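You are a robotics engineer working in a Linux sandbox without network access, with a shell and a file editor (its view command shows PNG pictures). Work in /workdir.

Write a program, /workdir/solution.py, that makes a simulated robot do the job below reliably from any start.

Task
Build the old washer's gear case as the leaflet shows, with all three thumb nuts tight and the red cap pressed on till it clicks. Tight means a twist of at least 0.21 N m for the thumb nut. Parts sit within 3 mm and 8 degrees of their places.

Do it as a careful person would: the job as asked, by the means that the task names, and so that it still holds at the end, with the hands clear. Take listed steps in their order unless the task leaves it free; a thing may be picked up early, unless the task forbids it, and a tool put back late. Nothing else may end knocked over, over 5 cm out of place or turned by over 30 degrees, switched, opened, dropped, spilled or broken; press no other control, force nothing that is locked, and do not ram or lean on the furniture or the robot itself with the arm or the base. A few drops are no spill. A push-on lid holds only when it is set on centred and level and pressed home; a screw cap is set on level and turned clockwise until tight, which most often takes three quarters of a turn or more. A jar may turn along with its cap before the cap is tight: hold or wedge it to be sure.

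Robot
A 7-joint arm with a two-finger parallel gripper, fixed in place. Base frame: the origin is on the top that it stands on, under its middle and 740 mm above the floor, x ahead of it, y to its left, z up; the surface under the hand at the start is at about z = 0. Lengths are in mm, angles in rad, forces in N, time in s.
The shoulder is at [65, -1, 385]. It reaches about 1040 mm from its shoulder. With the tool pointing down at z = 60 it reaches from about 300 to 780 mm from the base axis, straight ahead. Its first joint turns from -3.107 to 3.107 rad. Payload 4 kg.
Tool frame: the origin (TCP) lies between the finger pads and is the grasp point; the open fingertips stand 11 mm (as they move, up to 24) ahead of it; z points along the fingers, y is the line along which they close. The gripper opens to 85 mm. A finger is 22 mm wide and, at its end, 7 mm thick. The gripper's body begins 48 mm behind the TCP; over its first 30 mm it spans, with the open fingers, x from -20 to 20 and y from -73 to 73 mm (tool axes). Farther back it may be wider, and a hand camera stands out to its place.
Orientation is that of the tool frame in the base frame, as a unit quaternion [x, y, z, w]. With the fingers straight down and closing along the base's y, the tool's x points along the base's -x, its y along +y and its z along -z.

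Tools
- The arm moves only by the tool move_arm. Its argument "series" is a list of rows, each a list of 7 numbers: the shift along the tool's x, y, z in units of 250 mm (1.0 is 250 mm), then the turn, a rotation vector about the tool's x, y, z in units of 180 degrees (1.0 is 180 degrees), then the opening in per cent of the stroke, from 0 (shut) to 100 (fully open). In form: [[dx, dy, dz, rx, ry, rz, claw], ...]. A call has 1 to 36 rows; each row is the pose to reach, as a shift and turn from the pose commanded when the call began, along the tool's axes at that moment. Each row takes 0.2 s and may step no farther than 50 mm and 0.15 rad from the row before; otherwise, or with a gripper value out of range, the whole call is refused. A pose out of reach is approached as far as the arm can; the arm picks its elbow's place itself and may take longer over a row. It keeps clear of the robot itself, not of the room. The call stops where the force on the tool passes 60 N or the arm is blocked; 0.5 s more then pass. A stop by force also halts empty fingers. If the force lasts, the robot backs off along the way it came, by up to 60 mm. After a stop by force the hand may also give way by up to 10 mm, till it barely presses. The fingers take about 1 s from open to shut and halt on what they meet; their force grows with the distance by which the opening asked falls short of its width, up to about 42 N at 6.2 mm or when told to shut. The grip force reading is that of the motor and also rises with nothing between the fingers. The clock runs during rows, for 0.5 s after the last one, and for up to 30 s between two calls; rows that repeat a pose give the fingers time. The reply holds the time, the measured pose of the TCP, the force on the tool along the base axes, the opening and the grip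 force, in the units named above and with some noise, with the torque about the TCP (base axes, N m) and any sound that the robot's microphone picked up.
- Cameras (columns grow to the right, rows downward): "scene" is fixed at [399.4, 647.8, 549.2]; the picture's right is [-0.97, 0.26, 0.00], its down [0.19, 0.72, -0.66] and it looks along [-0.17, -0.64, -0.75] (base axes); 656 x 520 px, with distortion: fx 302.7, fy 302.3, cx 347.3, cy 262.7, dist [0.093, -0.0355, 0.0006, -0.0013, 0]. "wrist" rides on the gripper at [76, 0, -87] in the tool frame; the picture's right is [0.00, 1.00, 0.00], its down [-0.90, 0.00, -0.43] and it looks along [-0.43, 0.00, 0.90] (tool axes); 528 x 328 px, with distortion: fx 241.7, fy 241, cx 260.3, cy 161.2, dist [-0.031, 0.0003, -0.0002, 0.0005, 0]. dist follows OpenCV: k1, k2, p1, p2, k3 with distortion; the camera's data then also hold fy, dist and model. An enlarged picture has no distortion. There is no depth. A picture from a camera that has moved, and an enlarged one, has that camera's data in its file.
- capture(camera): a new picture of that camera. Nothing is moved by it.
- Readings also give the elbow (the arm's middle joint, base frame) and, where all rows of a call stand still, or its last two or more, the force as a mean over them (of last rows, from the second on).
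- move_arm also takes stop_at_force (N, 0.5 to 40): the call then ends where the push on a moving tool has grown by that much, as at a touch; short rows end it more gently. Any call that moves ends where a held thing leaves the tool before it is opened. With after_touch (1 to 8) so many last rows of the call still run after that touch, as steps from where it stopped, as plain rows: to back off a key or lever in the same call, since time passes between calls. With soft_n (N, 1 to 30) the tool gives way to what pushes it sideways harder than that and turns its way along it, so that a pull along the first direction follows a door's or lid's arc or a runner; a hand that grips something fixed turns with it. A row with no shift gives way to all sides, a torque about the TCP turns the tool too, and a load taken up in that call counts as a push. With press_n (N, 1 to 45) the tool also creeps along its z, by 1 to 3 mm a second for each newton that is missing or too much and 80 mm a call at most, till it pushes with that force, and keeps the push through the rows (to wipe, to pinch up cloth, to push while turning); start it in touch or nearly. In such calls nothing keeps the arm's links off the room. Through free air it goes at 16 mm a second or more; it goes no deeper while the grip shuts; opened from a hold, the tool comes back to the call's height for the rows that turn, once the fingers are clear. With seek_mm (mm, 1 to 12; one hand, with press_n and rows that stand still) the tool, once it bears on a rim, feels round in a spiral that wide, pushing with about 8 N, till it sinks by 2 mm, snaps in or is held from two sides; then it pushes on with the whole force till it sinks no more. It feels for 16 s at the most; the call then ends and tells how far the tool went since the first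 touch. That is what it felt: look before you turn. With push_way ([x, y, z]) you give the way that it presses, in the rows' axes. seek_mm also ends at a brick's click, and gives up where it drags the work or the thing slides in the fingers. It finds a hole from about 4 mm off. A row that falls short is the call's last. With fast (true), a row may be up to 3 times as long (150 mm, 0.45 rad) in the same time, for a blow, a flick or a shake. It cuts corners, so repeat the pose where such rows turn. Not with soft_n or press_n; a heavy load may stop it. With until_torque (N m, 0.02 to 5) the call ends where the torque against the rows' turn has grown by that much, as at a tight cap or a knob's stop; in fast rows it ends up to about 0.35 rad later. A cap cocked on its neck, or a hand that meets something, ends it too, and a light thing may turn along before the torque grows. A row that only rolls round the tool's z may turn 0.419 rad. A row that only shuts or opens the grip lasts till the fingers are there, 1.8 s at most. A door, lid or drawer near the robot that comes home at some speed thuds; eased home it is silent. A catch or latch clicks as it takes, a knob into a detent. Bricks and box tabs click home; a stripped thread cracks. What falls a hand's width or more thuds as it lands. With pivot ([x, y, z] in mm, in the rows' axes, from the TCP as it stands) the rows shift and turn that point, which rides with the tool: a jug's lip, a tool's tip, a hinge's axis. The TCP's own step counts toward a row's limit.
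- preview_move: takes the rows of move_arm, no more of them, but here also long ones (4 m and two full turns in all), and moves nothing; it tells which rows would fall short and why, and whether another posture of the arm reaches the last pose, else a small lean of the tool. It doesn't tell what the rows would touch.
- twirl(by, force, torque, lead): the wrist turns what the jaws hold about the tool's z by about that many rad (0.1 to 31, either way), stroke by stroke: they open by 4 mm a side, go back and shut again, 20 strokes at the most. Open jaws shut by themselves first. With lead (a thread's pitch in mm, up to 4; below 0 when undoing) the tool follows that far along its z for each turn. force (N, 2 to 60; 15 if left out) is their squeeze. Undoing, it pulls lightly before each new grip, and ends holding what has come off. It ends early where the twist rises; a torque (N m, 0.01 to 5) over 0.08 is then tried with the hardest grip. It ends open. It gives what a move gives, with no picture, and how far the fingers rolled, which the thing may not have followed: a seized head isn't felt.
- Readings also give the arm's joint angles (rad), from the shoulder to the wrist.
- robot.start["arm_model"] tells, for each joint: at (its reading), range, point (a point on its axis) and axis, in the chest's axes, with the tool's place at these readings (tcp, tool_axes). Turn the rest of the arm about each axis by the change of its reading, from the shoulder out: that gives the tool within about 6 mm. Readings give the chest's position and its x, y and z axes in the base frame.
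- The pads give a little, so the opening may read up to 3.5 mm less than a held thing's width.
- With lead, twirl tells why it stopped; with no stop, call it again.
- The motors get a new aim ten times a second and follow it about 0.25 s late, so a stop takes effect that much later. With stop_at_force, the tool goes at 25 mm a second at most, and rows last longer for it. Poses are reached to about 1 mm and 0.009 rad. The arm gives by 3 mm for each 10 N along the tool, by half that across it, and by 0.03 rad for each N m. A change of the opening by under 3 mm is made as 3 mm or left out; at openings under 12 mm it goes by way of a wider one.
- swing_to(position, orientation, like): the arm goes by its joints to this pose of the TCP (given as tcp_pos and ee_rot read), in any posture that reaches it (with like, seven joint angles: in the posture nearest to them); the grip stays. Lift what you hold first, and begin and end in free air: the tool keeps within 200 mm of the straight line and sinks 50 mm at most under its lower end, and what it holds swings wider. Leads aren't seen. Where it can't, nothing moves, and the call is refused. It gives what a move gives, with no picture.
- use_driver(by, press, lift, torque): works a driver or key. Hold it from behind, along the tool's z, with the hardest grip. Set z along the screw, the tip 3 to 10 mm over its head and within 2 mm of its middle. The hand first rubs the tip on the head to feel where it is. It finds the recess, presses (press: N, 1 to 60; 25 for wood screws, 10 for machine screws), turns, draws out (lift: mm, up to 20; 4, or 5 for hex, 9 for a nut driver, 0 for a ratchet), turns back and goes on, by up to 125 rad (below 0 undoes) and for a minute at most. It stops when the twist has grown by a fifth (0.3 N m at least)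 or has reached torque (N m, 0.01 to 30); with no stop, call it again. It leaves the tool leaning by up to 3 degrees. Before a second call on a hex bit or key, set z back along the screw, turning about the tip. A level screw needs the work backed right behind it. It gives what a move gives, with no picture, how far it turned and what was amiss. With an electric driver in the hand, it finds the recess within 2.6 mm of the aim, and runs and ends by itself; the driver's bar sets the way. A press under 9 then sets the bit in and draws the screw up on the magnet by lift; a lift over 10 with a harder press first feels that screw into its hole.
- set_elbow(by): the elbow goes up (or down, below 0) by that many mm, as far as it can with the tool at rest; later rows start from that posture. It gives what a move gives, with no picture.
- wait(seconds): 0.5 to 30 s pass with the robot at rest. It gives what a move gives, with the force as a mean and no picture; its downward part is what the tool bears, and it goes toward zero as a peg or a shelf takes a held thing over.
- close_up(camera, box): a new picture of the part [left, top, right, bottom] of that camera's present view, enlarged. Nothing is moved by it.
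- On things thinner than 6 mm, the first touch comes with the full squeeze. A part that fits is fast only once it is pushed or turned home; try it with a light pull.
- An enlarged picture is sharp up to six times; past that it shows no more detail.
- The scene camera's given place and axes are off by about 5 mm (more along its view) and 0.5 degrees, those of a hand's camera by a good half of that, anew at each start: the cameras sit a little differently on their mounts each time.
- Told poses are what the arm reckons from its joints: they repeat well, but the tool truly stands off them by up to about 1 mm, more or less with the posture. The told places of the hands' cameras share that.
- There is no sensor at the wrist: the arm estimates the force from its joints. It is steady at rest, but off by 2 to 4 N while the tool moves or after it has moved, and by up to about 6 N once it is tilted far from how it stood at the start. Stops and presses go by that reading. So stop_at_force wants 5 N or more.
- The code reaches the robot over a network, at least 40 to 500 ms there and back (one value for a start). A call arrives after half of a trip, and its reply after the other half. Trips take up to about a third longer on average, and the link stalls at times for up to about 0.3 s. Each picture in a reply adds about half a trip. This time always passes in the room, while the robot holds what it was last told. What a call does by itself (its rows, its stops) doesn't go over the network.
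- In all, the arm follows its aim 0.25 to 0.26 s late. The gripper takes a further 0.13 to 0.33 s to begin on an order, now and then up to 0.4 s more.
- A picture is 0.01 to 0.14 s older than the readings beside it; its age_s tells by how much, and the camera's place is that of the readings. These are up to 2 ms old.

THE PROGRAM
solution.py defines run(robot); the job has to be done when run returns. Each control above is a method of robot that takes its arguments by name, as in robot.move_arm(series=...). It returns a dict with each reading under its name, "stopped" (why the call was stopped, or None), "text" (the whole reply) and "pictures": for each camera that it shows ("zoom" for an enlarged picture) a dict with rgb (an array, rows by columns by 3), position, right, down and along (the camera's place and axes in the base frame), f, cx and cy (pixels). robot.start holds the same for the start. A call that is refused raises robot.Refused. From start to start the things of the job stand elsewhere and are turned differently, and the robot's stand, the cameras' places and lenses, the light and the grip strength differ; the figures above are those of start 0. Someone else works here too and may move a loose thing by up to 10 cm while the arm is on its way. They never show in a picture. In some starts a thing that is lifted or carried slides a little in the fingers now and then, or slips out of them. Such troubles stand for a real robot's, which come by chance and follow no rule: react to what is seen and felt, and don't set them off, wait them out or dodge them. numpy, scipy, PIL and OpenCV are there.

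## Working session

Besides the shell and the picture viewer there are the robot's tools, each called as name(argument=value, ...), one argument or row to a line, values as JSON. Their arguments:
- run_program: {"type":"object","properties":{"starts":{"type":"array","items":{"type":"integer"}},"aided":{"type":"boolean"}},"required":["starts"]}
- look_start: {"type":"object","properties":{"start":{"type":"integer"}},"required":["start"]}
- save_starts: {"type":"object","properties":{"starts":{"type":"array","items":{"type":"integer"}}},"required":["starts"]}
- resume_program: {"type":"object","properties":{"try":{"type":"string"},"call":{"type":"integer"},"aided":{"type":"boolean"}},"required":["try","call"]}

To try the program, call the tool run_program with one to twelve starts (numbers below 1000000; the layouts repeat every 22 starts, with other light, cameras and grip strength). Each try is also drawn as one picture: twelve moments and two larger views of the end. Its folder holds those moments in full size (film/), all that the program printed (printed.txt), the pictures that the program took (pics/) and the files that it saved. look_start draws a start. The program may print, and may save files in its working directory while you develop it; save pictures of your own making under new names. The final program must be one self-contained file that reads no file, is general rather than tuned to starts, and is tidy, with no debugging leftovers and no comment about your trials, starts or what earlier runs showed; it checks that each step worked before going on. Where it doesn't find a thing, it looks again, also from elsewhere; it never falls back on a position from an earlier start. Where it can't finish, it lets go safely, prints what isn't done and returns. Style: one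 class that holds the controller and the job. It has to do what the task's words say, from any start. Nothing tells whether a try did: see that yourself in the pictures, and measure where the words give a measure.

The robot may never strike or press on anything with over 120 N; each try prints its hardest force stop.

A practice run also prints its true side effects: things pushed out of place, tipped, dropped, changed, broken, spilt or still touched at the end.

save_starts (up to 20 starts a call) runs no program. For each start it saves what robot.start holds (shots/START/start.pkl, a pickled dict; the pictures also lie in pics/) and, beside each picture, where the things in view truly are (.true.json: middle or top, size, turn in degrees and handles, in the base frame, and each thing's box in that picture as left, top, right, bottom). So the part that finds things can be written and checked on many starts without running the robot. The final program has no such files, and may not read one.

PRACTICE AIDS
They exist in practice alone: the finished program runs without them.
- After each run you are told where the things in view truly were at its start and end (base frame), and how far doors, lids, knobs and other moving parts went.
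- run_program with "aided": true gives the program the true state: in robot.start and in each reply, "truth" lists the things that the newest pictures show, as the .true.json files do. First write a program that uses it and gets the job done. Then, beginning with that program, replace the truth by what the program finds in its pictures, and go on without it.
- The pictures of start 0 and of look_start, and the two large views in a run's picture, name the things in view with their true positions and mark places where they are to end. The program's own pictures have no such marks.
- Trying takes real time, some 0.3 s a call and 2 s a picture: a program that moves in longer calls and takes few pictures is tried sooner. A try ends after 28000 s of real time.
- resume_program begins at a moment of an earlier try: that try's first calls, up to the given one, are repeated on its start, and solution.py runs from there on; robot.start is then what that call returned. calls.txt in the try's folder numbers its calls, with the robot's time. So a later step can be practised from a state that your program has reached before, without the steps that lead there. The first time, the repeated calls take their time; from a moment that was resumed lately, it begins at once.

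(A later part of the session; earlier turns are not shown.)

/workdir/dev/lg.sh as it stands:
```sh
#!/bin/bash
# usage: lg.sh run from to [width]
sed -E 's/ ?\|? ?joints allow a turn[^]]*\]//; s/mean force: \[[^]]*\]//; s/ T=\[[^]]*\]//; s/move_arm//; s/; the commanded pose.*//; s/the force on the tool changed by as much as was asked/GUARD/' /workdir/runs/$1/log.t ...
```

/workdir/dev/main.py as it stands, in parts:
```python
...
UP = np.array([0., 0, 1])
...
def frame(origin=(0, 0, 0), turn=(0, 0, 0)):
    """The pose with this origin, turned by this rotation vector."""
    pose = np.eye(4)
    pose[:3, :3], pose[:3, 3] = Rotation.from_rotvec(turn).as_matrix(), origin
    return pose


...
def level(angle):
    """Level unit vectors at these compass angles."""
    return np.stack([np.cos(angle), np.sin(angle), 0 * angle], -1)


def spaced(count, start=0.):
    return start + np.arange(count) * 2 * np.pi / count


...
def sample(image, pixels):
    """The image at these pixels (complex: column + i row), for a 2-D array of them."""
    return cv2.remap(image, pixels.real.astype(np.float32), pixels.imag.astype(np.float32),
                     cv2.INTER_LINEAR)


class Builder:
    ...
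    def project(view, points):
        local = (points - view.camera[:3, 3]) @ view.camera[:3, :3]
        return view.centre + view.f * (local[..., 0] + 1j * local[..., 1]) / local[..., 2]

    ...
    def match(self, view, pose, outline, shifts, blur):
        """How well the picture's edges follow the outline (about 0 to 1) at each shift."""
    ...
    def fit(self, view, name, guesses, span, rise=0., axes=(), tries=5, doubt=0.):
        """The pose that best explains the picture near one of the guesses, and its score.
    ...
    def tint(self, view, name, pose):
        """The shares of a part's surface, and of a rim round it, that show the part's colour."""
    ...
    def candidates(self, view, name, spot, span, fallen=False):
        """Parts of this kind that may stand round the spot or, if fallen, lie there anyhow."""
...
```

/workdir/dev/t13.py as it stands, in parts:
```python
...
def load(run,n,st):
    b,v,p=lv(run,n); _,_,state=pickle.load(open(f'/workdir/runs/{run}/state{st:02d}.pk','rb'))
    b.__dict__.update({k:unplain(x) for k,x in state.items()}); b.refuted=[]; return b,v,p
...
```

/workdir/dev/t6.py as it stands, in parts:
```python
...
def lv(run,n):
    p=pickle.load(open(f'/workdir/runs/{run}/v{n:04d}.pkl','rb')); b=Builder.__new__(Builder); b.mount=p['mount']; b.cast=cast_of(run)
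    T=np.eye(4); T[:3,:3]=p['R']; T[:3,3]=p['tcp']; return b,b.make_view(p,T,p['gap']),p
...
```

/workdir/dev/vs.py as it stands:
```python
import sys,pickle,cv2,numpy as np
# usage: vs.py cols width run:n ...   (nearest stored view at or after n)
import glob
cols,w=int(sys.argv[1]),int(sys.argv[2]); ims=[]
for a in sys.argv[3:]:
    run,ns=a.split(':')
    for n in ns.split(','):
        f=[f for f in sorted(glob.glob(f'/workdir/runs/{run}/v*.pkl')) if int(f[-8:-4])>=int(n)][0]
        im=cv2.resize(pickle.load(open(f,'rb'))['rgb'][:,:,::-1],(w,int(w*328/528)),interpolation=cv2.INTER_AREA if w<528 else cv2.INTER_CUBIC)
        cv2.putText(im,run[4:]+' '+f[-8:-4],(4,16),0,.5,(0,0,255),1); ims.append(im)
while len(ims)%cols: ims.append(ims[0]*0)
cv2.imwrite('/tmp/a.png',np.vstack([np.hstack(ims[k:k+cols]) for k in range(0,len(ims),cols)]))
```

View /tmp/a.png

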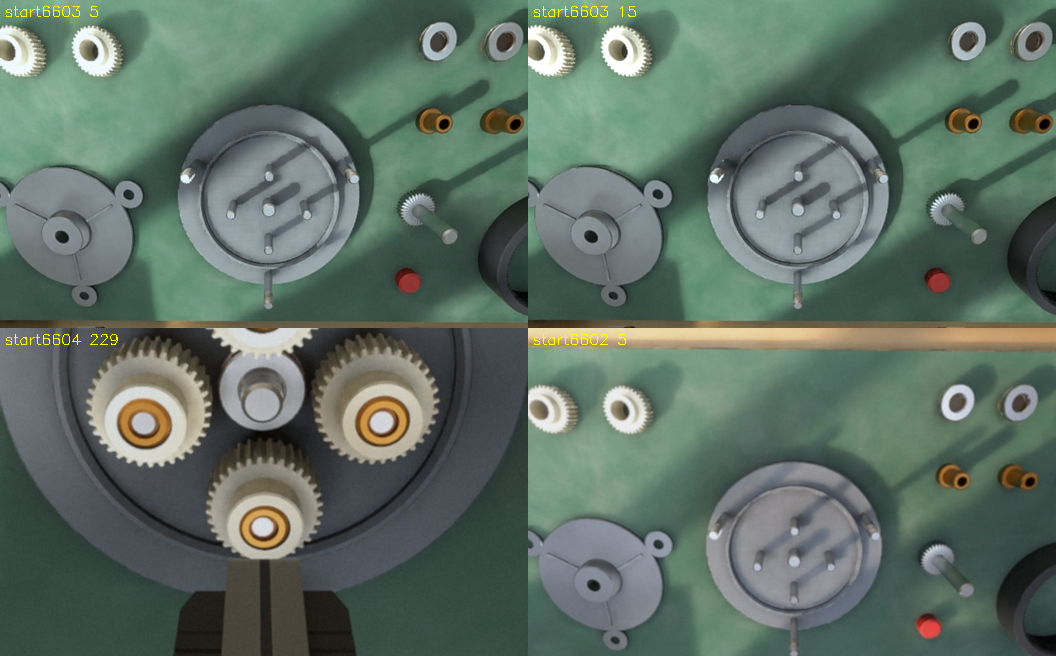

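```bash
cd /workdir; cat dev/t6.py | head -40; cat > dev/t17.py <<'E'
import sys; sys.path.insert(0,'/workdir/dev')
from t6 import *
rows=[]
for d in sorted(glob.glob('/workdir/runs/02[0345]_start*')):
    run=d.split('/')[-1]
    vs=sorted(int(f[-8:-4]) for f in glob.glob(f'{d}/v*.pkl'))
    if len(vs)<3: continue
    out=[]
    for n_ in vs[:3]:
        b,v,p=lv(run,n_); b.built=[];b.loose=[];b.refuted=[]; b.floor=0.; b.cast=np.zeros(3)
        spot=np.r_[p['tcp'][0],p['tcp'][1]-20,0]
        c=b.candidates(v,'base',spot,175)
        out+=[(round(float(t.likeness),2),*t.pose[:3,3].round().astype(int).tolist()) for t in c]
        if abs(spot[0]-350)<100:
            pose,score=b.fit(v,'base',[frame((350,345,8))],10,rise=12)
            g=b.project(v,pose[:3,3]+UP*14+47*level(spaced(40)))
            info=f'score {score:.2f} tint {np.round(b.tint(v,"base",pose),2)} hue {np.median(sample(v.hues,g[None])[0],axis=0).round(2)}'
    print(run,info,sorted(out)[::-1][:3])
E
python dev/t17.py 2>&1 | cut -c1-200
```

```text
import sys,re,time,pickle,glob; sys.path.insert(0,'/workdir/dev')
from main import *
from t1 import overlay
_C={}
def cast_of(run):
    if run not in _C:
        _C[run]=np.zeros(3)
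        for l in open(f'/workdir/runs/{run}/log.txt'):
            if l.startswith('#'): n=int(l.split()[0][1:])
            m=re.match(r'   fit measure_base base \[(.*?)\]',l)
            if m:
                b,v,p=lv(run,n-2); g=b.project(v,np.array(eval(m[1]))+UP*PLATE+47*level(spaced(40))); _C[run]=np.r_[np.median(sample(v.hues,g[None])[0,:,:2],0),0]; break
    return _C[run]
def lv(run,n):
    p=pickle.load(open(f'/workdir/runs/{run}/v{n:04d}.pkl','rb')); b=Builder.__new__(Builder); b.mount=p['mount']; b.cast=cast_of(run)
    T=np.eye(4); T[:3,:3]=p['R']; T[:3,3]=p['tcp']; return b,b.make_view(p,T,p['gap']),p
if __name__=='__main__':
  np.set_printoptions(precision=2,suppress=True)
  for run in sys.argv[3:]:
    for l in open(f'/workdir/runs/{run}/log.txt'):
        if l.startswith('#'): n=int(l.split()[0][1:])
        m=re.match(r'   fit (\w+) ([a-z ]+) \[(.*?)\].*score ([0-9.-]*).*d=\[(.*)\]',l)
        if not m or m.group(1)!=sys.argv[1] or m.group(2) not in sys.argv[2].split(','): continue
        name=m.group(2); pos=np.array(eval(m.group(3))); d=np.array(eval(m.group(5)))
        b,v,p=lv(run,n); t0=time.time()
        if m.group(1)=='pick': g=frame(pos-d); pose,sc=b.fit(v,name,[g],11,rise=10)
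        else:
            g=v.tool@p['held'][1]; pose,sc=b.fit(v,name,[g],6,rise=6,axes=[.1*v.tool[:3,1]]+[.1*v.tool[:3,0]]*(name=='ring'),doubt=.02)
        print(run[4:],n,name,'old',m.group(4),d,'new %.2f'%sc,(pose-g)[:3,3],pose[:2,2],'%.1fs'%(time.time()-t0))
020_start0 score 0.66 tint [1.   0.04] hue [-0.03  0.04  0.14] [(0.65, 348, 345, 9), (0.14, 343, 355, -17), (0.07, 176, 299, -6)]
020_start1 score 0.76 tint [1.   0.04] hue [-0.02  0.01  0.11] [(0.75, 351, 340, 3), (0.16, 341, 362, 2), (0.13, 634, 273, -15)]
020_start14 score 0.73 tint [1.   0.04] hue [ 0.08 -0.05  0.16] [(0.72, 349, 343, 6), (0.15, 336, 348, -16), (0.12, 628, 264, -14)]
020_start15 score 0.74 tint [1.   0.15] hue [0.01 0.01 0.11] [(0.68, 347, 345, 3), (0.15, 629, 279, -19), (0.15, 363, 363, 3)]
020_start16 score 0.66 tint [1.   0.04] hue [-0.02 -0.01  0.11] [(0.65, 351, 344, 2), (0.15, 363, 350, -16), (0.11, 614, 292, -20)]
020_start2 score 0.69 tint [1.   0.04] hue [-0.06  0.05  0.15] [(0.67, 355, 345, 6), (0.15, 346, 355, -18), (0.11, 632, 263, -15)]
020_start4 score 0.73 tint [1.   0.19] hue [-0.  -0.   0.1] [(0.66, 353, 346, 8), (0.15, 366, 365, 15), (0.09, 646, 298, 7)]
020_start8 score 0.73 tint [1.   0.04] hue [-0.05  0.07  0.14] [(0.71, 353, 345, 7), (0.14, 336, 361, 13), (0.08, 646, 296, 8)]
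023_start2209 score 0.65 tint [0.99 0.04] hue [-0.08  0.07  0.05] [(0.64, 351, 343, 4), (0.15, 342, 361, -5), (0.1, 632, 266, -15)]
023_start2216 score 0.68 tint [1.   0.04] hue [-0.03  0.03  0.03] [(0.66, 351, 344, 6), (0.18, 368, 361, 5), (0.09, 643, 299, 11)]
023_start2217 score 0.62 tint [1.   0.04] hue [ 0.05 -0.05  0.12] [(0.6, 350, 342, 3), (0.13, 339, 364, 3), (0.08, 641, 300, 5)]
023_start2222 score 0.68 tint [1.   0.08] hue [-0.04  0.06  0.14] [(0.65, 349, 342, 7), (0.16, 343, 354, -15), (0.1, 632, 272, -16)]
023_start4400 score 0.68 tint [1.   0.04] hue [ 0.03 -0.05  0.23] [(0.67, 352, 347, 7), (0.16, 337, 349, -18), (0.09, 175, 298, -1)]
023_start4406 score 0.72 tint [1.   0.04] hue [-0.03  0.03  0.15] [(0.7, 345, 347, 9), (0.17, 336, 368, 8), (0.09, 633, 289, -13)]
023_start4412 score 0.65 tint [1.   0.04] hue [ 0.01 -0.03  0.14] [(0.63, 350, 344, 7), (0.15, 365, 351, -10), (0.09, 610, 301, -17)]
023_start4418 score 0.68 tint [1.   0.15] hue [ 0.04 -0.01  0.26] [(0.63, 349, 352, 7), (0.14, 334, 369, 5), (0.12, 604, 296, -13)]
023_start4424 score 0.70 tint [1.   0.04] hue [ 0.03 -0.04  0.06] [(0.68, 352, 344, 7), (0.15, 364, 353, -17), (0.08, 146, 300, -18)]
024_start2203 score 0.70 tint [1.   0.04] hue [ 0.   -0.03  0.12] [(0.69, 352, 348, 6), (0.16, 365, 368, 6), (0.11, 645, 306, 10)]
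024_start2204 score 0.69 tint [1.   0.04] hue [-0.03  0.    0.11] [(0.67, 354, 345, 9), (0.15, 365, 354, -15), (0.11, 642, 290, -18)]
024_start2206 score 0.73 tint [0.98 0.08] hue [-0.08  0.03  0.09] [(0.7, 351, 351, 7), (0.17, 335, 369, 12), (0.09, 172, 301, -3)]
024_start2212 score 0.73 tint [1.   0.04] hue [-0.05 -0.01  0.05] [(0.72, 350, 344, 6), (0.15, 342, 362, -4), (0.12, 630, 267, -16)]
024_start2214 score 0.69 tint [1.   0.04] hue [ 0.   -0.04  0.16] [(0.68, 348, 341, 5), (0.16, 356, 353, -17), (0.08, 640, 296, 11)]
024_start2216 score 0.66 tint [1.   0.04] hue [-0.03  0.04  0.03] [(0.65, 351, 344, 6), (0.18, 368, 361, 4), (0.08, 174, 296, 2)]
024_start4400 score 0.70 tint [1.   0.04] hue [ 0.03 -0.05  0.23] [(0.69, 352, 347, 7), (0.16, 337, 350, -17), (0.09, 174, 298, -2)]
024_start4401 score 0.74 tint [1.   0.04] hue [-0.03 -0.02  0.12] [(0.73, 355, 343, -1), (0.17, 370, 361, -3), (0.1, 648, 303, 4)]
024_start4407 score 0.69 tint [0.99 0.04] hue [-0.06  0.03  0.16] [(0.67, 349, 346, 6), (0.16, 338, 353, -17), (0.08, 644, 280, 2)]
024_start4417 score 0.66 tint [1.   0.08] hue [-0.02 -0.01  0.07] [(0.63, 352, 346, 10), (0.17, 368, 363, 6), (0.09, 645, 298, 14)]
024_start4418 score 0.68 tint [1.   0.15] hue [ 0.04 -0.01  0.26] [(0.63, 349, 352, 7), (0.14, 334, 369, 5), (0.12, 604, 296, -13)]
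024_start4422 score 0.67 tint [1.   0.04] hue [-0.02 -0.02  0.11] [(0.66, 352, 344, 4), (0.14, 341, 365, 4), (0.07, 606, 303, -15)]
025_start6600 score 0.71 tint [1.   0.08] hue [-0.01 -0.02  0.1 ] [(0.69, 346, 347, 11), (0.16, 337, 358, -13), (0.09, 640, 298, 12)]
025_start6601 score 0.65 tint [0.99 0.04] hue [-0.05  0.05  0.09] [(0.64, 349, 349, 7), (0.18, 359, 359, -16), (0.1, 630, 272, -8)]
025_start6602 score 0.63 tint [1.   0.04] hue [-0.    0.03  0.19] [(0.62, 349, 349, 6), (0.15, 365, 362, -2), (0.08, 622, 308, -15)]
025_start6603 score 0.67 tint [0.98 0.04] hue [-0.08  0.03  0.2 ] [(0.18, 367, 357, -14), (0.16, 358, 372, 9), (0.08, 153, 297, -4)]
025_start6604 score 0.63 tint [1.   0.04] hue [-0.05  0.06  0.09] [(0.61, 352, 349, 12), (0.15, 347, 357, -13), (0.07, 593, 291, -12)]
025_start6606 score 0.73 tint [1.   0.04] hue [-0.02 -0.03  0.05] [(0.71, 355, 341, 2), (0.15, 346, 316, -18), (0.11, 639, 275, -17)]
025_start6607 score 0.73 tint [0.97 0.04] hue [-0.09  0.05  0.25] [(0.71, 348, 343, 6), (0.15, 338, 359, -6), (0.08, 641, 277, 9)]
025_start6608 score 0.70 tint [1.   0.04] hue [-0.03 -0.    0.18] [(0.68, 351, 345, 5), (0.16, 341, 361, -5), (0.1, 634, 272, -16)]
025_start6609 score 0.73 tint [1.   0.04] hue [-0.03  0.02  0.11] [(0.71, 351, 345, 7), (0.15, 341, 355, -16), (0.11, 634, 276, -18)]
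025_start6610 score 0.70 tint [1.   0.12] hue [-0.01  0.01  0.09] [(0.66, 350, 347, 6), (0.14, 338, 368, 11), (0.08, 645, 296, 1)]
025_start6612 score 0.70 tint [1.   0.08] hue [-0.01  0.02  0.11] [(0.67, 346, 346, 9), (0.14, 355, 368, 9), (0.12, 628, 279, -18)]
025_start6614 score 0.74 tint [1.   0.08] hue [-0.06  0.04  0.1 ] [(0.71, 352, 343, 6), (0.15, 332, 356, 6), (0.09, 145, 296, 2)]
```

```bash
cd /workdir; cat > /tmp/h.py <<'E'
import re,sys,glob,collections,numpy as np
pos=collections.defaultdict(list); neg=collections.defaultdict(list)
for d in sorted(sum([glob.glob(f'runs/{r}_start*') for r in sys.argv[1:]],[])):
    fits=[]; n=0
    for l in open(d+'/log.txt'):
        if l.startswith('#'): n=int(l.split()[0][1:])
        m=re.match(r'\s+fit height_on (\w+) .*score (\S+) tint \[(.*?), (.*?)\] d=\[(.*)\]',l)
        if m: fits.append((m[1],float(m[2]),float(m[3]),float(m[4]),round(float(np.hypot(*eval(m[5])[:2])),1),d[5:8]+'_'+d[14:],n))
        m=re.match(r'\s+-> height_on (\S+)',l)
        if m:
            if m[1]=='None': neg[fits[0][0]].append(max(fits,key=lambda f:f[1])[1:])
            else: pos[fits[-1][0]].append(fits[-1][1:]+(round(float(m[1])),))
            fits=[]
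for k in pos:
    a=np.array([p[:4] for p in pos[k]])
    print(k,len(a),'score',np.percentile(a[:,0],[0,5,50]).round(2),'in',np.percentile(a[:,1],[0,5,50]).round(2),'lat',np.percentile(a[:,3],[50,95,100]).round(1))
    print('   low',sorted(pos[k])[:4]); print('   neg',sorted(neg[k])[::-1][:4])
E
python /tmp/h.py 020 023 024 025; c=$(grep "== install [0-9]* sun" runs/025_start6601/log.txt | sed -E 's/.*at call ([0-9]+).*/\1/'); dev/lg.sh 025_start6601 $c $((c+22)) 150
```

```text
bearing 163 score [0.34 0.47 0.66] in [0.17 0.32 0.75] lat [0.7 1.3 2.1]
   low [(0.34, 0.74, 0.38, 1.4, '025_6604', 246, -7), (0.35, 0.76, 0.27, 2.1, '025_6604', 258, -2), (0.45, 0.55, 0.54, 0.9, '025_6602', 277, 9), (0.45, 0.63, 0.46, 0.7, '025_6602', 301, 1)]
   neg [(0.12, 0.48, 0.35, 0.9, '025_6612', 277)]
bush 145 score [0.62 0.72 0.79] in [0.65 0.71 0.79] lat [0.3 0.6 0.9]
   low [(0.62, 0.7, 0.0, 0.6, '025_6602', 93, 0), (0.63, 0.85, 0.0, 0.4, '025_6604', 132, 0), (0.65, 0.66, 0.0, 0.4, '025_6602', 127, 0), (0.67, 0.66, 0.0, 0.3, '025_6602', 110, 0)]
   neg [(0.2, 0.0, 0.0, 1.0, '025_6604', 60), (0.19, 0.0, 0.0, 1.9, '025_6609', 112), (0.18, 0.0, 0.0, 2.2, '025_6606', 72), (0.15, 0.0, 0.0, 2.7, '020_14', 92)]
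planet 213 score [0.3  0.37 0.47] in [0.33 0.55 0.74] lat [0.7 2.8 3.8]
   low [(0.3, 0.82, 0.11, 1.7, '023_2216', 145, 20), (0.3, 0.85, 0.0, 2.4, '025_6604', 150, 19), (0.32, 0.7, 0.25, 3.7, '024_4401', 133, 20), (0.33, 0.65, 0.29, 3.8, '023_4400', 174, 20)]
   neg [(0.32, 0.13, 0.12, 3.0, '024_2206', 157), (0.29, 0.09, 0.21, 0.6, '025_6612', 210)]
sun 33 score [0.32 0.36 0.41] in [0.75 0.81 0.95] lat [1.1 3.1 3.8]
   low [(0.32, 0.84, 0.68, 2.2, '025_6604', 229, 0), (0.36, 0.84, 0.82, 0.4, '025_6602', 246, -1), (0.36, 0.98, 0.93, 1.8, '025_6612', 268, -3), (0.37, 0.95, 0.79, 1.3, '023_4400', 292, -2)]
   neg [(0.23, 0.93, 1.0, 2.9, '020_2', 142), (0.2, 1.0, 1.0, 2.1, '020_1', 328), (0.2, 0.82, 0.89, 3.3, '025_6601', 371), (0.19, 1.0, 0.79, 3.0, '020_1', 293)]
nut 72 score [0.45 0.5  0.63] in [0.54 0.79 0.91] lat [0.4 1.  2. ]
   low [(0.45, 0.99, 0.19, 0.2, '023_2209', 388, 8), (0.47, 0.86, 0.5, 0.6, '025_6609', 338, 8), (0.48, 0.91, 0.46, 2.0, '025_6602', 353, 9), (0.48, 0.99, 0.19, 0.4, '025_6602', 389, 8)]
   neg [(0.25, 0.29, 0.73, 1.5, '023_4418', 364), (0.23, 0.49, 0.31, 5.6, '025_6601', 503), (0.17, 0.18, 0.35, 2.7, '025_6601', 554)]
cap 59 score [0.45 0.72 0.78] in [0.7  0.93 0.96] lat [0.4 2.9 3.4]
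   low [(0.45, 0.94, 0.0, 2.9, '025_6604', 857, 2), (0.51, 0.96, 0.0, 2.9, '025_6604', 871, 0), (0.69, 0.97, 0.0, 0.7, '025_6614', 770, 1), (0.72, 0.97, 0.0, 0.1, '023_2209', 800, 0)]
   neg [(0.23, 0.94, 0.07, 4.4, '025_6604', 887), (0.07, 0.0, 0.0, 1.7, '020_1', 407), (0.05, 0.0, 0.0, 5.3, '020_2', 222), (0.05, 0.0, 0.0, 3.3, '020_0', 325)]
ring 23 score [0.52 0.56 0.62] in [0.99 0.99 1.  ] lat [0.9 1.5 1.6]
   low [(0.52, 1.0, 0.81, 0.6, '020_16', 319, 1), (0.56, 1.0, 0.77, 0.9, '025_6601', 477, 1), (0.58, 1.0, 0.69, 0.5, '023_2209', 317, 0), (0.58, 1.0, 0.85, 1.5, '023_2217', 293, 0)]
   neg []
cover 23 score [0.55 0.56 0.61] in [1. 1. 1.] lat [0.7 1.3 1.5]
   low [(0.55, 1.0, 0.69, 0.6, '020_16', 336, 0), (0.56, 1.0, 0.65, 1.3, '025_6602', 335, 0), (0.56, 1.0, 0.73, 0.1, '023_2217', 310, 0), (0.58, 1.0, 0.65, 0.8, '023_2209', 334, 0)]
   neg [(0.18, 0.46, 0.69, 1.8, '020_14', 342)]
seal 57 score [0.56 0.58 0.64] in [0.57 0.73 0.85] lat [0.6 1.1 1.4]
   low [(0.56, 0.93, 0.0, 0.2, '025_6609', 730, 30), (0.57, 0.81, 0.0, 0.9, '025_6602', 754, 0), (0.58, 0.77, 0.0, 0.3, '023_2209', 756, -1), (0.58, 0.81, 0.0, 1.1, '023_2217', 751, 0)]
   neg [(0.23, 0.0, 0.0, 3.4, '025_6604', 690)]
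pulley 24 score [0.6  0.62 0.7 ] in [0.98 1.   1.  ] lat [0.6 0.9 0.9]
   low [(0.6, 1.0, 0.96, 0.5, '023_2209', 773, 1), (0.61, 1.0, 0.93, 0.9, '025_6602', 781, 1), (0.66, 1.0, 0.89, 0.8, '020_14', 819, 1), (0.67, 1.0, 0.96, 0.9, '025_6614', 743, 1)]
   neg [(0.18, 0.8, 0.82, 2.8, '023_4424', 825), (0.17, 0.63, 0.57, 2.3, '023_4424', 817), (0.16, 0.8, 0.82, 0.6, '023_4418', 796), (0.15, 0.72, 0.61, 0.7, '023_4418', 788)]
   fit height_on planet [350.97, 314.55, 32.25] axis [0.001, 0.007] head -0.0 score 0.43 tint [0.73, 0.04] d=[0.0, 0.7, 0.6]
  -> height_on 0.5700127755116036
== install 10 sun at call 220 t=336 real=686
#221 t=339 r=1 [7] travel<locate  p=[485.5, 340.3, 128.2] F=[-2.2, -0.5, 0.8] gap=30.8 gf=0.0 j7=0.61 
   fit recognise sun [485.07, 339.94, 7.62] axis [0.0, 0.0] head 0.0 score 0.43 tint [0.86, 0.0] d=[-0.4, 0.1, -0.1]
  -> locate sun 486,340,8 0.57 => sun 485,340,8 0.40
#223 t=340 r=1 [3] travel<pick  p=[485.4, 340.3, 128.4] F=[-2.3, -0.5, 0.7] gap=21.6 gf=0.0 j7=0.61 
#224 t=343 r=1 [8] pick<install {'stop_at_force': 10} p=[484.7, 340.0, 89.2] F=[-2.2, 0.5, 2.6] gap=21.6 gf=0.0 j7=0.59 
#225 t=344 r=5 [1] grip<pick  p=[484.8, 339.9, 89.3] F=[-2.0, 0.5, 2.6] gap=12.0 gf=43.0 j7=0.59 
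  -> pick None
#226 t=346 r=5 [8] travel<sight  p=[350.4, 331.0, 176.8] F=[-1.4, 0.0, -1.7] gap=12.0 gf=43.1 j7=0.40 
   fit measure_held sun [350.47, 332.48, 96.9] axis [0.001, -0.003] head -0.0 score 0.44 tint [0.98, 0.83] d=[0.2, 1.4, 1.7]
   fit measure_held sun [350.63, 336.47, 98.87] axis [0.001, -0.031] head -0.0 score 0.46 tint [0.83, 1.0] d=[0.5, 33.2, -3.1]
   fit sight post tip [350.83, 345.59, 36.68] axis [0.0, 0.0] head 0.0 score 0.72 tint [1.0, 1.0] d=[-0.0, 0.2, 0.0]
  -> sight None
#228 t=348 r=1 [1] start_on<put_on  p=[351.4, 344.8, 177.1] F=[-1.6, -0.5, -1.0] gap=12.0 gf=43.0 j7=0.39 
#229 t=351 r=3 [10] start_on<put_on {'stop_at_force': 10} p=[350.7, 344.1, 128.7] F=[-0.8, -0.9, 0.5] gap=12.0 gf=42.3 j7=0.35 
#230 t=352 r=4 [1] start_on<put_on  p=[351.1, 345.1, 127.9] F=[-1.1, 0.0, 5.4] gap=12.0 gf=42.8 j7=0.35 
#231 t=353 r=8 [3] start_on<put_on  p=[351.8, 348.9, 125.9] F=[-3.3, 3.7, 17.6] gap=12.0 gf=42.8 j7=0.35 
  -> start_on False
#232 t=354 r=4 [4] travel<sight  p=[349.6, 329.0, 172.9] F=[-0.2, 0.2, -1.3] gap=12.0 gf=44.0 j7=0.40 
   fit measure_held sun [349.82, 331.95, 94.54] axis [0.001, 0.012] head -0.0 score 0.49 tint [0.85, 0.9] d=[0.2, 1.7, 1.5]
   fit measure_held sun [349.97, 332.81, 87.32] axis [0.001, -0.088] head -0.0 score 0.34 tint [0.83, 1.0] d=[0.4, 29.7, -11.7]
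   fit sight post tip [350.74, 345.64, 36.68] axis [0.0, 0.0] head 0.0 score 0.75 tint [1.0, 1.0] d=[-0.1, 0.0, 0.0]
  -> sight None
#234 t=356 r=1 [1] start_on<put_on  p=[350.9, 341.0, 173.7] F=[-1.0, -1.5, -1.3] gap=12.0 gf=43.3 j7=0.39 
#235 t=359 r=4 [10] start_on<put_on {'stop_at_force': 10} p=[350.3, 342.2, 128.6] F=[-0.3, 0.6, 3.7] gap=12.0 gf=43.1 j7=0.36 
#236 t=360 r=5 [1] start_on<put_on  p=[350.6, 343.5, 128.1] F=[-1.5, 0.9, 11.5] gap=12.0 gf=42.9 j7=0.35 
#237 t=361 r=8 [3] start_on<put_on  p=[352.1, 348.0, 125.1] F=[-3.0, 5.5, 22.3] gap=12.0 gf=42.6 j7=0.36 
  -> start_on False
#238 t=362 r=6 [4] travel<sight  p=[350.2, 325.3, 170.6] F=[-0.5, -0.8, -1.5] gap=12.0 gf=42.7 j7=0.41 
   fit measure_held sun [350.07, 327.35, 92.07] axis [-0.001, 0.016] head 0.5 score 0.44 tint [0.86, 0.8] d=[-0.5, -1.8, -0.2]
   fit measure_held sun [350.28, 319.56, 79.35] axis [-0.001, -0.04] head 0.5 score 0.36 tint [1.0, 0.77] d=[-0.4, 17.1, -17.7]
   fit sight post tip [350.54, 345.45, 36.68] axis [0.0, 0.0] head 0.0 score 0.78 tint [1.0, 1.0] d=[-0.2, -0.2, 0.0]
  -> sight None
#240 t=364 r=2 [1] start_on<put_on  p=[351.1, 343.1, 171.6] F=[-0.5, -1.2, -1.5] gap=12.0 gf=42.8 j7=0.40 
#241 t=367 r=3 [10] start_on<put_on {'stop_at_force': 10} p=[350.4, 343.3, 127.2] F=[-0.1, 0.9, -0.3] gap=12.0 gf=42.4 j7=0.37 
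#242 t=368 r=3 [1] start_on<put_on  p=[351.2, 344.5, 126.7] F=[-1.0, -0.2, 8.0] gap=11.5 gf=42.5 j7=0.37 
```

```bash
cd /workdir; cat > /tmp/s.py <<'E'
import re,sys,glob
kind=sys.argv[1]
for d in sorted(sum([glob.glob(f'runs/{r}_start*') for r in sys.argv[2:]],[])):
    on=False;o=[];first=True
    for l in open(d+'/log.txt'):
        if l.startswith('#'): n=int(l.split()[0][1:])
        if l.startswith('== '): on=f' {kind} at' in l; continue
        if not on: continue
        m=re.match(r'\s+fit measure_held .*score (\S+) .*d=\[(.*)\]',l)
        if m and first: o.append(f'v{n}:'+m[2].replace(' ','')); first=False
        m=re.match(r'\s+-> start_on (\w)',l)
        if m: o[-1]+=m[1]; first=True
    if o: print(d[5:8]+'_'+d[14:],' '.join(o)[:230])
E
python /tmp/s.py sun 020 023 025; python dev/vs.py 3 420 025_start6601:227,233,239 025_start6600:$(python /tmp/s.py sun 025 | grep 6600 | sed -E 's/.* v([0-9]+):.*/\1/') 025_start6602:246
```

```text
020_0 v169:0.2,-0.1,-0.5F v195:0.0,-1.3,-0.6T
020_1 v307:-0.1,0.4,0.4T
020_14 v254:0.4,-0.0,-0.9T
020_15 v221:0.3,1.4,0.2T
020_16 v217:0.1,-0.2,-0.1F v223:-0.1,-0.4,0.2F v229:0.1,0.5,-0.1F v235:0.2,-0.3,-0.1T
020_2 v151:-0.2,0.5,-0.6T
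020_4 v239:-0.4,-0.2,0.2T
020_8 v209:0.0,0.2,-0.5T
023_2209 v239:0.0,-0.0,-0.1F v245:0.3,0.3,0.1T
023_2216 v262:0.3,-0.3,-0.8T
023_2217 v215:-0.2,-0.5,-0.0F v221:0.0,-0.1,-0.7T
023_2222 v210:0.6,-0.1,-0.9F v216:-0.1,0.4,0.3T
023_4400 v252:0.2,-0.1,-0.7F v258:-0.1,1.5,1.5F v264:0.2,0.1,0.6F v270:0.2,0.9,-0.2F v276:-0.3,0.8,0.9F v282:0.1,-0.2,-0.8T
023_4406 v255:-0.8,-0.5,0.2T
023_4412 v232:0.4,-0.4,-1.3T
023_4418 v237:0.3,-0.1,0.5T
023_4424 v215:0.3,-1.1,-1.0F v221:-0.0,0.2,-0.4F v227:-0.0,0.1,0.3F v233:-0.1,0.3,-0.1F v239:-0.1,1.6,1.0T
025_6600 v208:0.2,0.4,-0.4T
025_6601 v227:0.2,1.4,1.7F v233:0.2,1.7,1.5F v239:-0.5,-1.8,-0.2F v245:0.4,1.2,-0.5F v249:-0.0,0.2,0.1F v253:-0.1,0.6,-0.2F v259:0.0,-0.4,-0.1F v265:-0.2,2.4,1.8F v272:0.3,1.9,0.8F v315:-0.1,-0.4,-0.2F v321:-0.2,-1.1,0.9F v327:0.3,1.0,-1.9
025_6602 v236:0.3,-0.5,-0.3T
025_6606 v246:0.7,0.1,-0.6T
025_6607 v222:-0.2,-0.5,0.3F v228:0.0,-0.0,-0.3T
025_6608 v203:-0.1,-0.4,-0.4F v209:0.3,0.1,0.0F v215:0.1,-0.5,-0.2F v221:-0.0,0.2,0.3F v227:-0.1,3.0,1.6F v233:-0.5,0.1,0.9F v237:0.2,-2.2,-5.2T
025_6609 v214:-0.0,-0.5,-0.2F v220:-0.1,0.4,-0.0T
025_6610 v220:-0.4,0.3,0.1T
025_6612 v240:0.5,-1.0,-2.8F v246:-0.4,1.2,0.6F v252:0.2,1.2,-0.8F v258:0.2,0.7,-0.3T
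025_6614 v209:0.7,0.3,-0.8T
```

View /tmp/a.png

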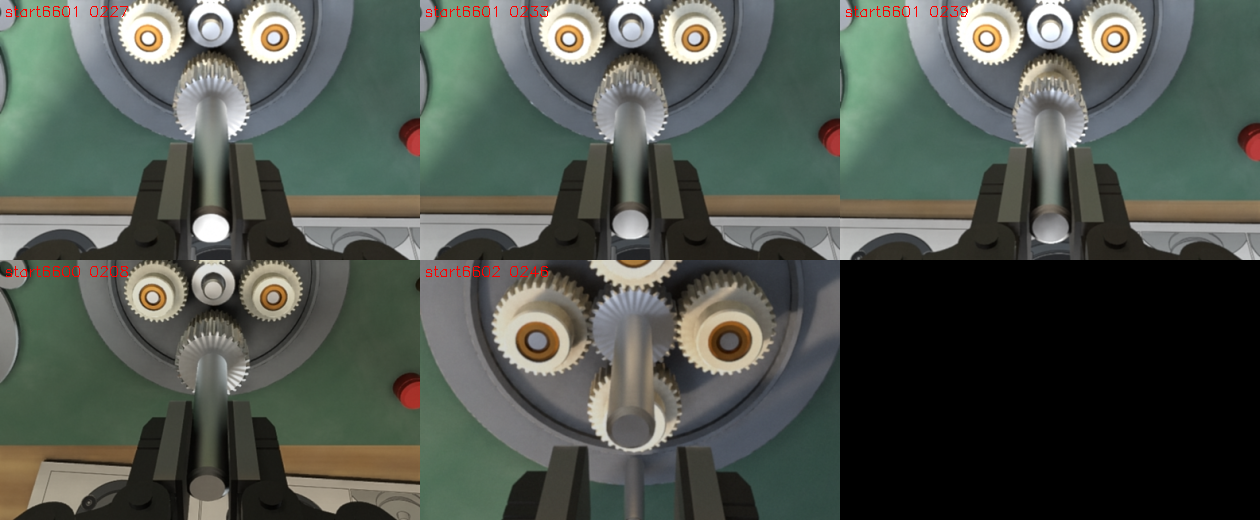

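```bash
cd /workdir; python - <<'E'
import json,glob
f=sorted(glob.glob('shots/4400/pics/*scene.true.json'))[0]
t=json.load(open(f)); t=t['things'] if isinstance(t,dict) else t
for x in t:
    if 'sun' in x['name'] or ('planet' in x['name']): print(x)
E
cat > dev/t18.py <<'E'
import sys; sys.path.insert(0,'/workdir/dev')
from t6 import *
for run,n_ in (('025_start6603',5),('025_start6603',15),('025_start6604',5),('024_start4401',5),('025_start6600',5)):
    b,v,p=lv(run,n_); b.built=[];b.loose=[];b.refuted=[]; b.floor=0.; b.cast=np.zeros(3); o=[]
    t0=time.time()
    for z in range(-16,33,4):
        c=b.candidates(v,'base',np.r_[p['tcp'][0],p['tcp'][1]-20,z],175)
        o.append(f'{z}:{max([t.likeness for t in c],default=0):.2f}')
    print(run,n_,' '.join(o),round(time.time()-t0,1))
E
python dev/t18.py
```

```text
{'name': 'planet gear', 'centre': [215.0, 465.0, 21.0], 'size': [32.0, 32.0, 26.0], 'yaw': -180.0, 'tilt': 0, 'foot_top_z': [8.0, 34.0], 'box': [447, 323, 464, 339]}
{'name': 'planet gear', 'centre': [153.0, 465.0, 21.0], 'size': [32.0, 32.0, 26.0], 'yaw': -180.0, 'tilt': 0, 'foot_top_z': [8.0, 34.0], 'box': [473, 336, 491, 353]}
{'name': 'planet gear', 'centre': [91.0, 465.0, 21.0], 'size': [32.0, 32.0, 26.0], 'yaw': -180.0, 'tilt': 0, 'foot_top_z': [8.0, 34.0], 'box': [499, 350, 519, 368]}
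{'name': 'planet gear', 'centre': [29.0, 465.0, 21.0], 'size': [32.0, 32.0, 26.0], 'yaw': -180.0, 'tilt': 0, 'foot_top_z': [8.0, 34.0], 'box': [527, 366, 548, 383]}
{'name': 'sun gear shaft', 'centre': [485.0, 340.0, 51.0], 'size': [29.0, 29.0, 85.0], 'yaw': -180.0, 'tilt': 0, 'foot_top_z': [8.0, 93.0], 'box': [370, 221, 383, 242]}
025_start6603 5 -16:0.18 -12:0.19 -8:0.18 -4:0.18 0:0.18 4:0.65 8:0.65 12:0.65 16:0.65 20:0.65 24:0.65 28:0.65 32:0.47 4.1
025_start6603 15 -16:0.19 -12:0.19 -8:0.19 -4:0.19 0:0.65 4:0.65 8:0.65 12:0.65 16:0.65 20:0.65 24:0.65 28:0.65 32:0.48 3.8
025_start6604 5 -16:0.19 -12:0.18 -8:0.17 -4:0.16 0:0.61 4:0.61 8:0.61 12:0.61 16:0.61 20:0.61 24:0.61 28:0.61 32:0.61 3.9
024_start4401 5 -16:0.18 -12:0.73 -8:0.73 -4:0.73 0:0.73 4:0.73 8:0.73 12:0.73 16:0.73 20:0.73 24:0.57 28:0.55 32:0.46 3.9
025_start6600 5 -16:0.21 -12:0.21 -8:0.18 -4:0.17 0:0.69 4:0.68 8:0.68 12:0.68 16:0.68 20:0.69 24:0.68 28:0.68 32:0.53 3.7
```

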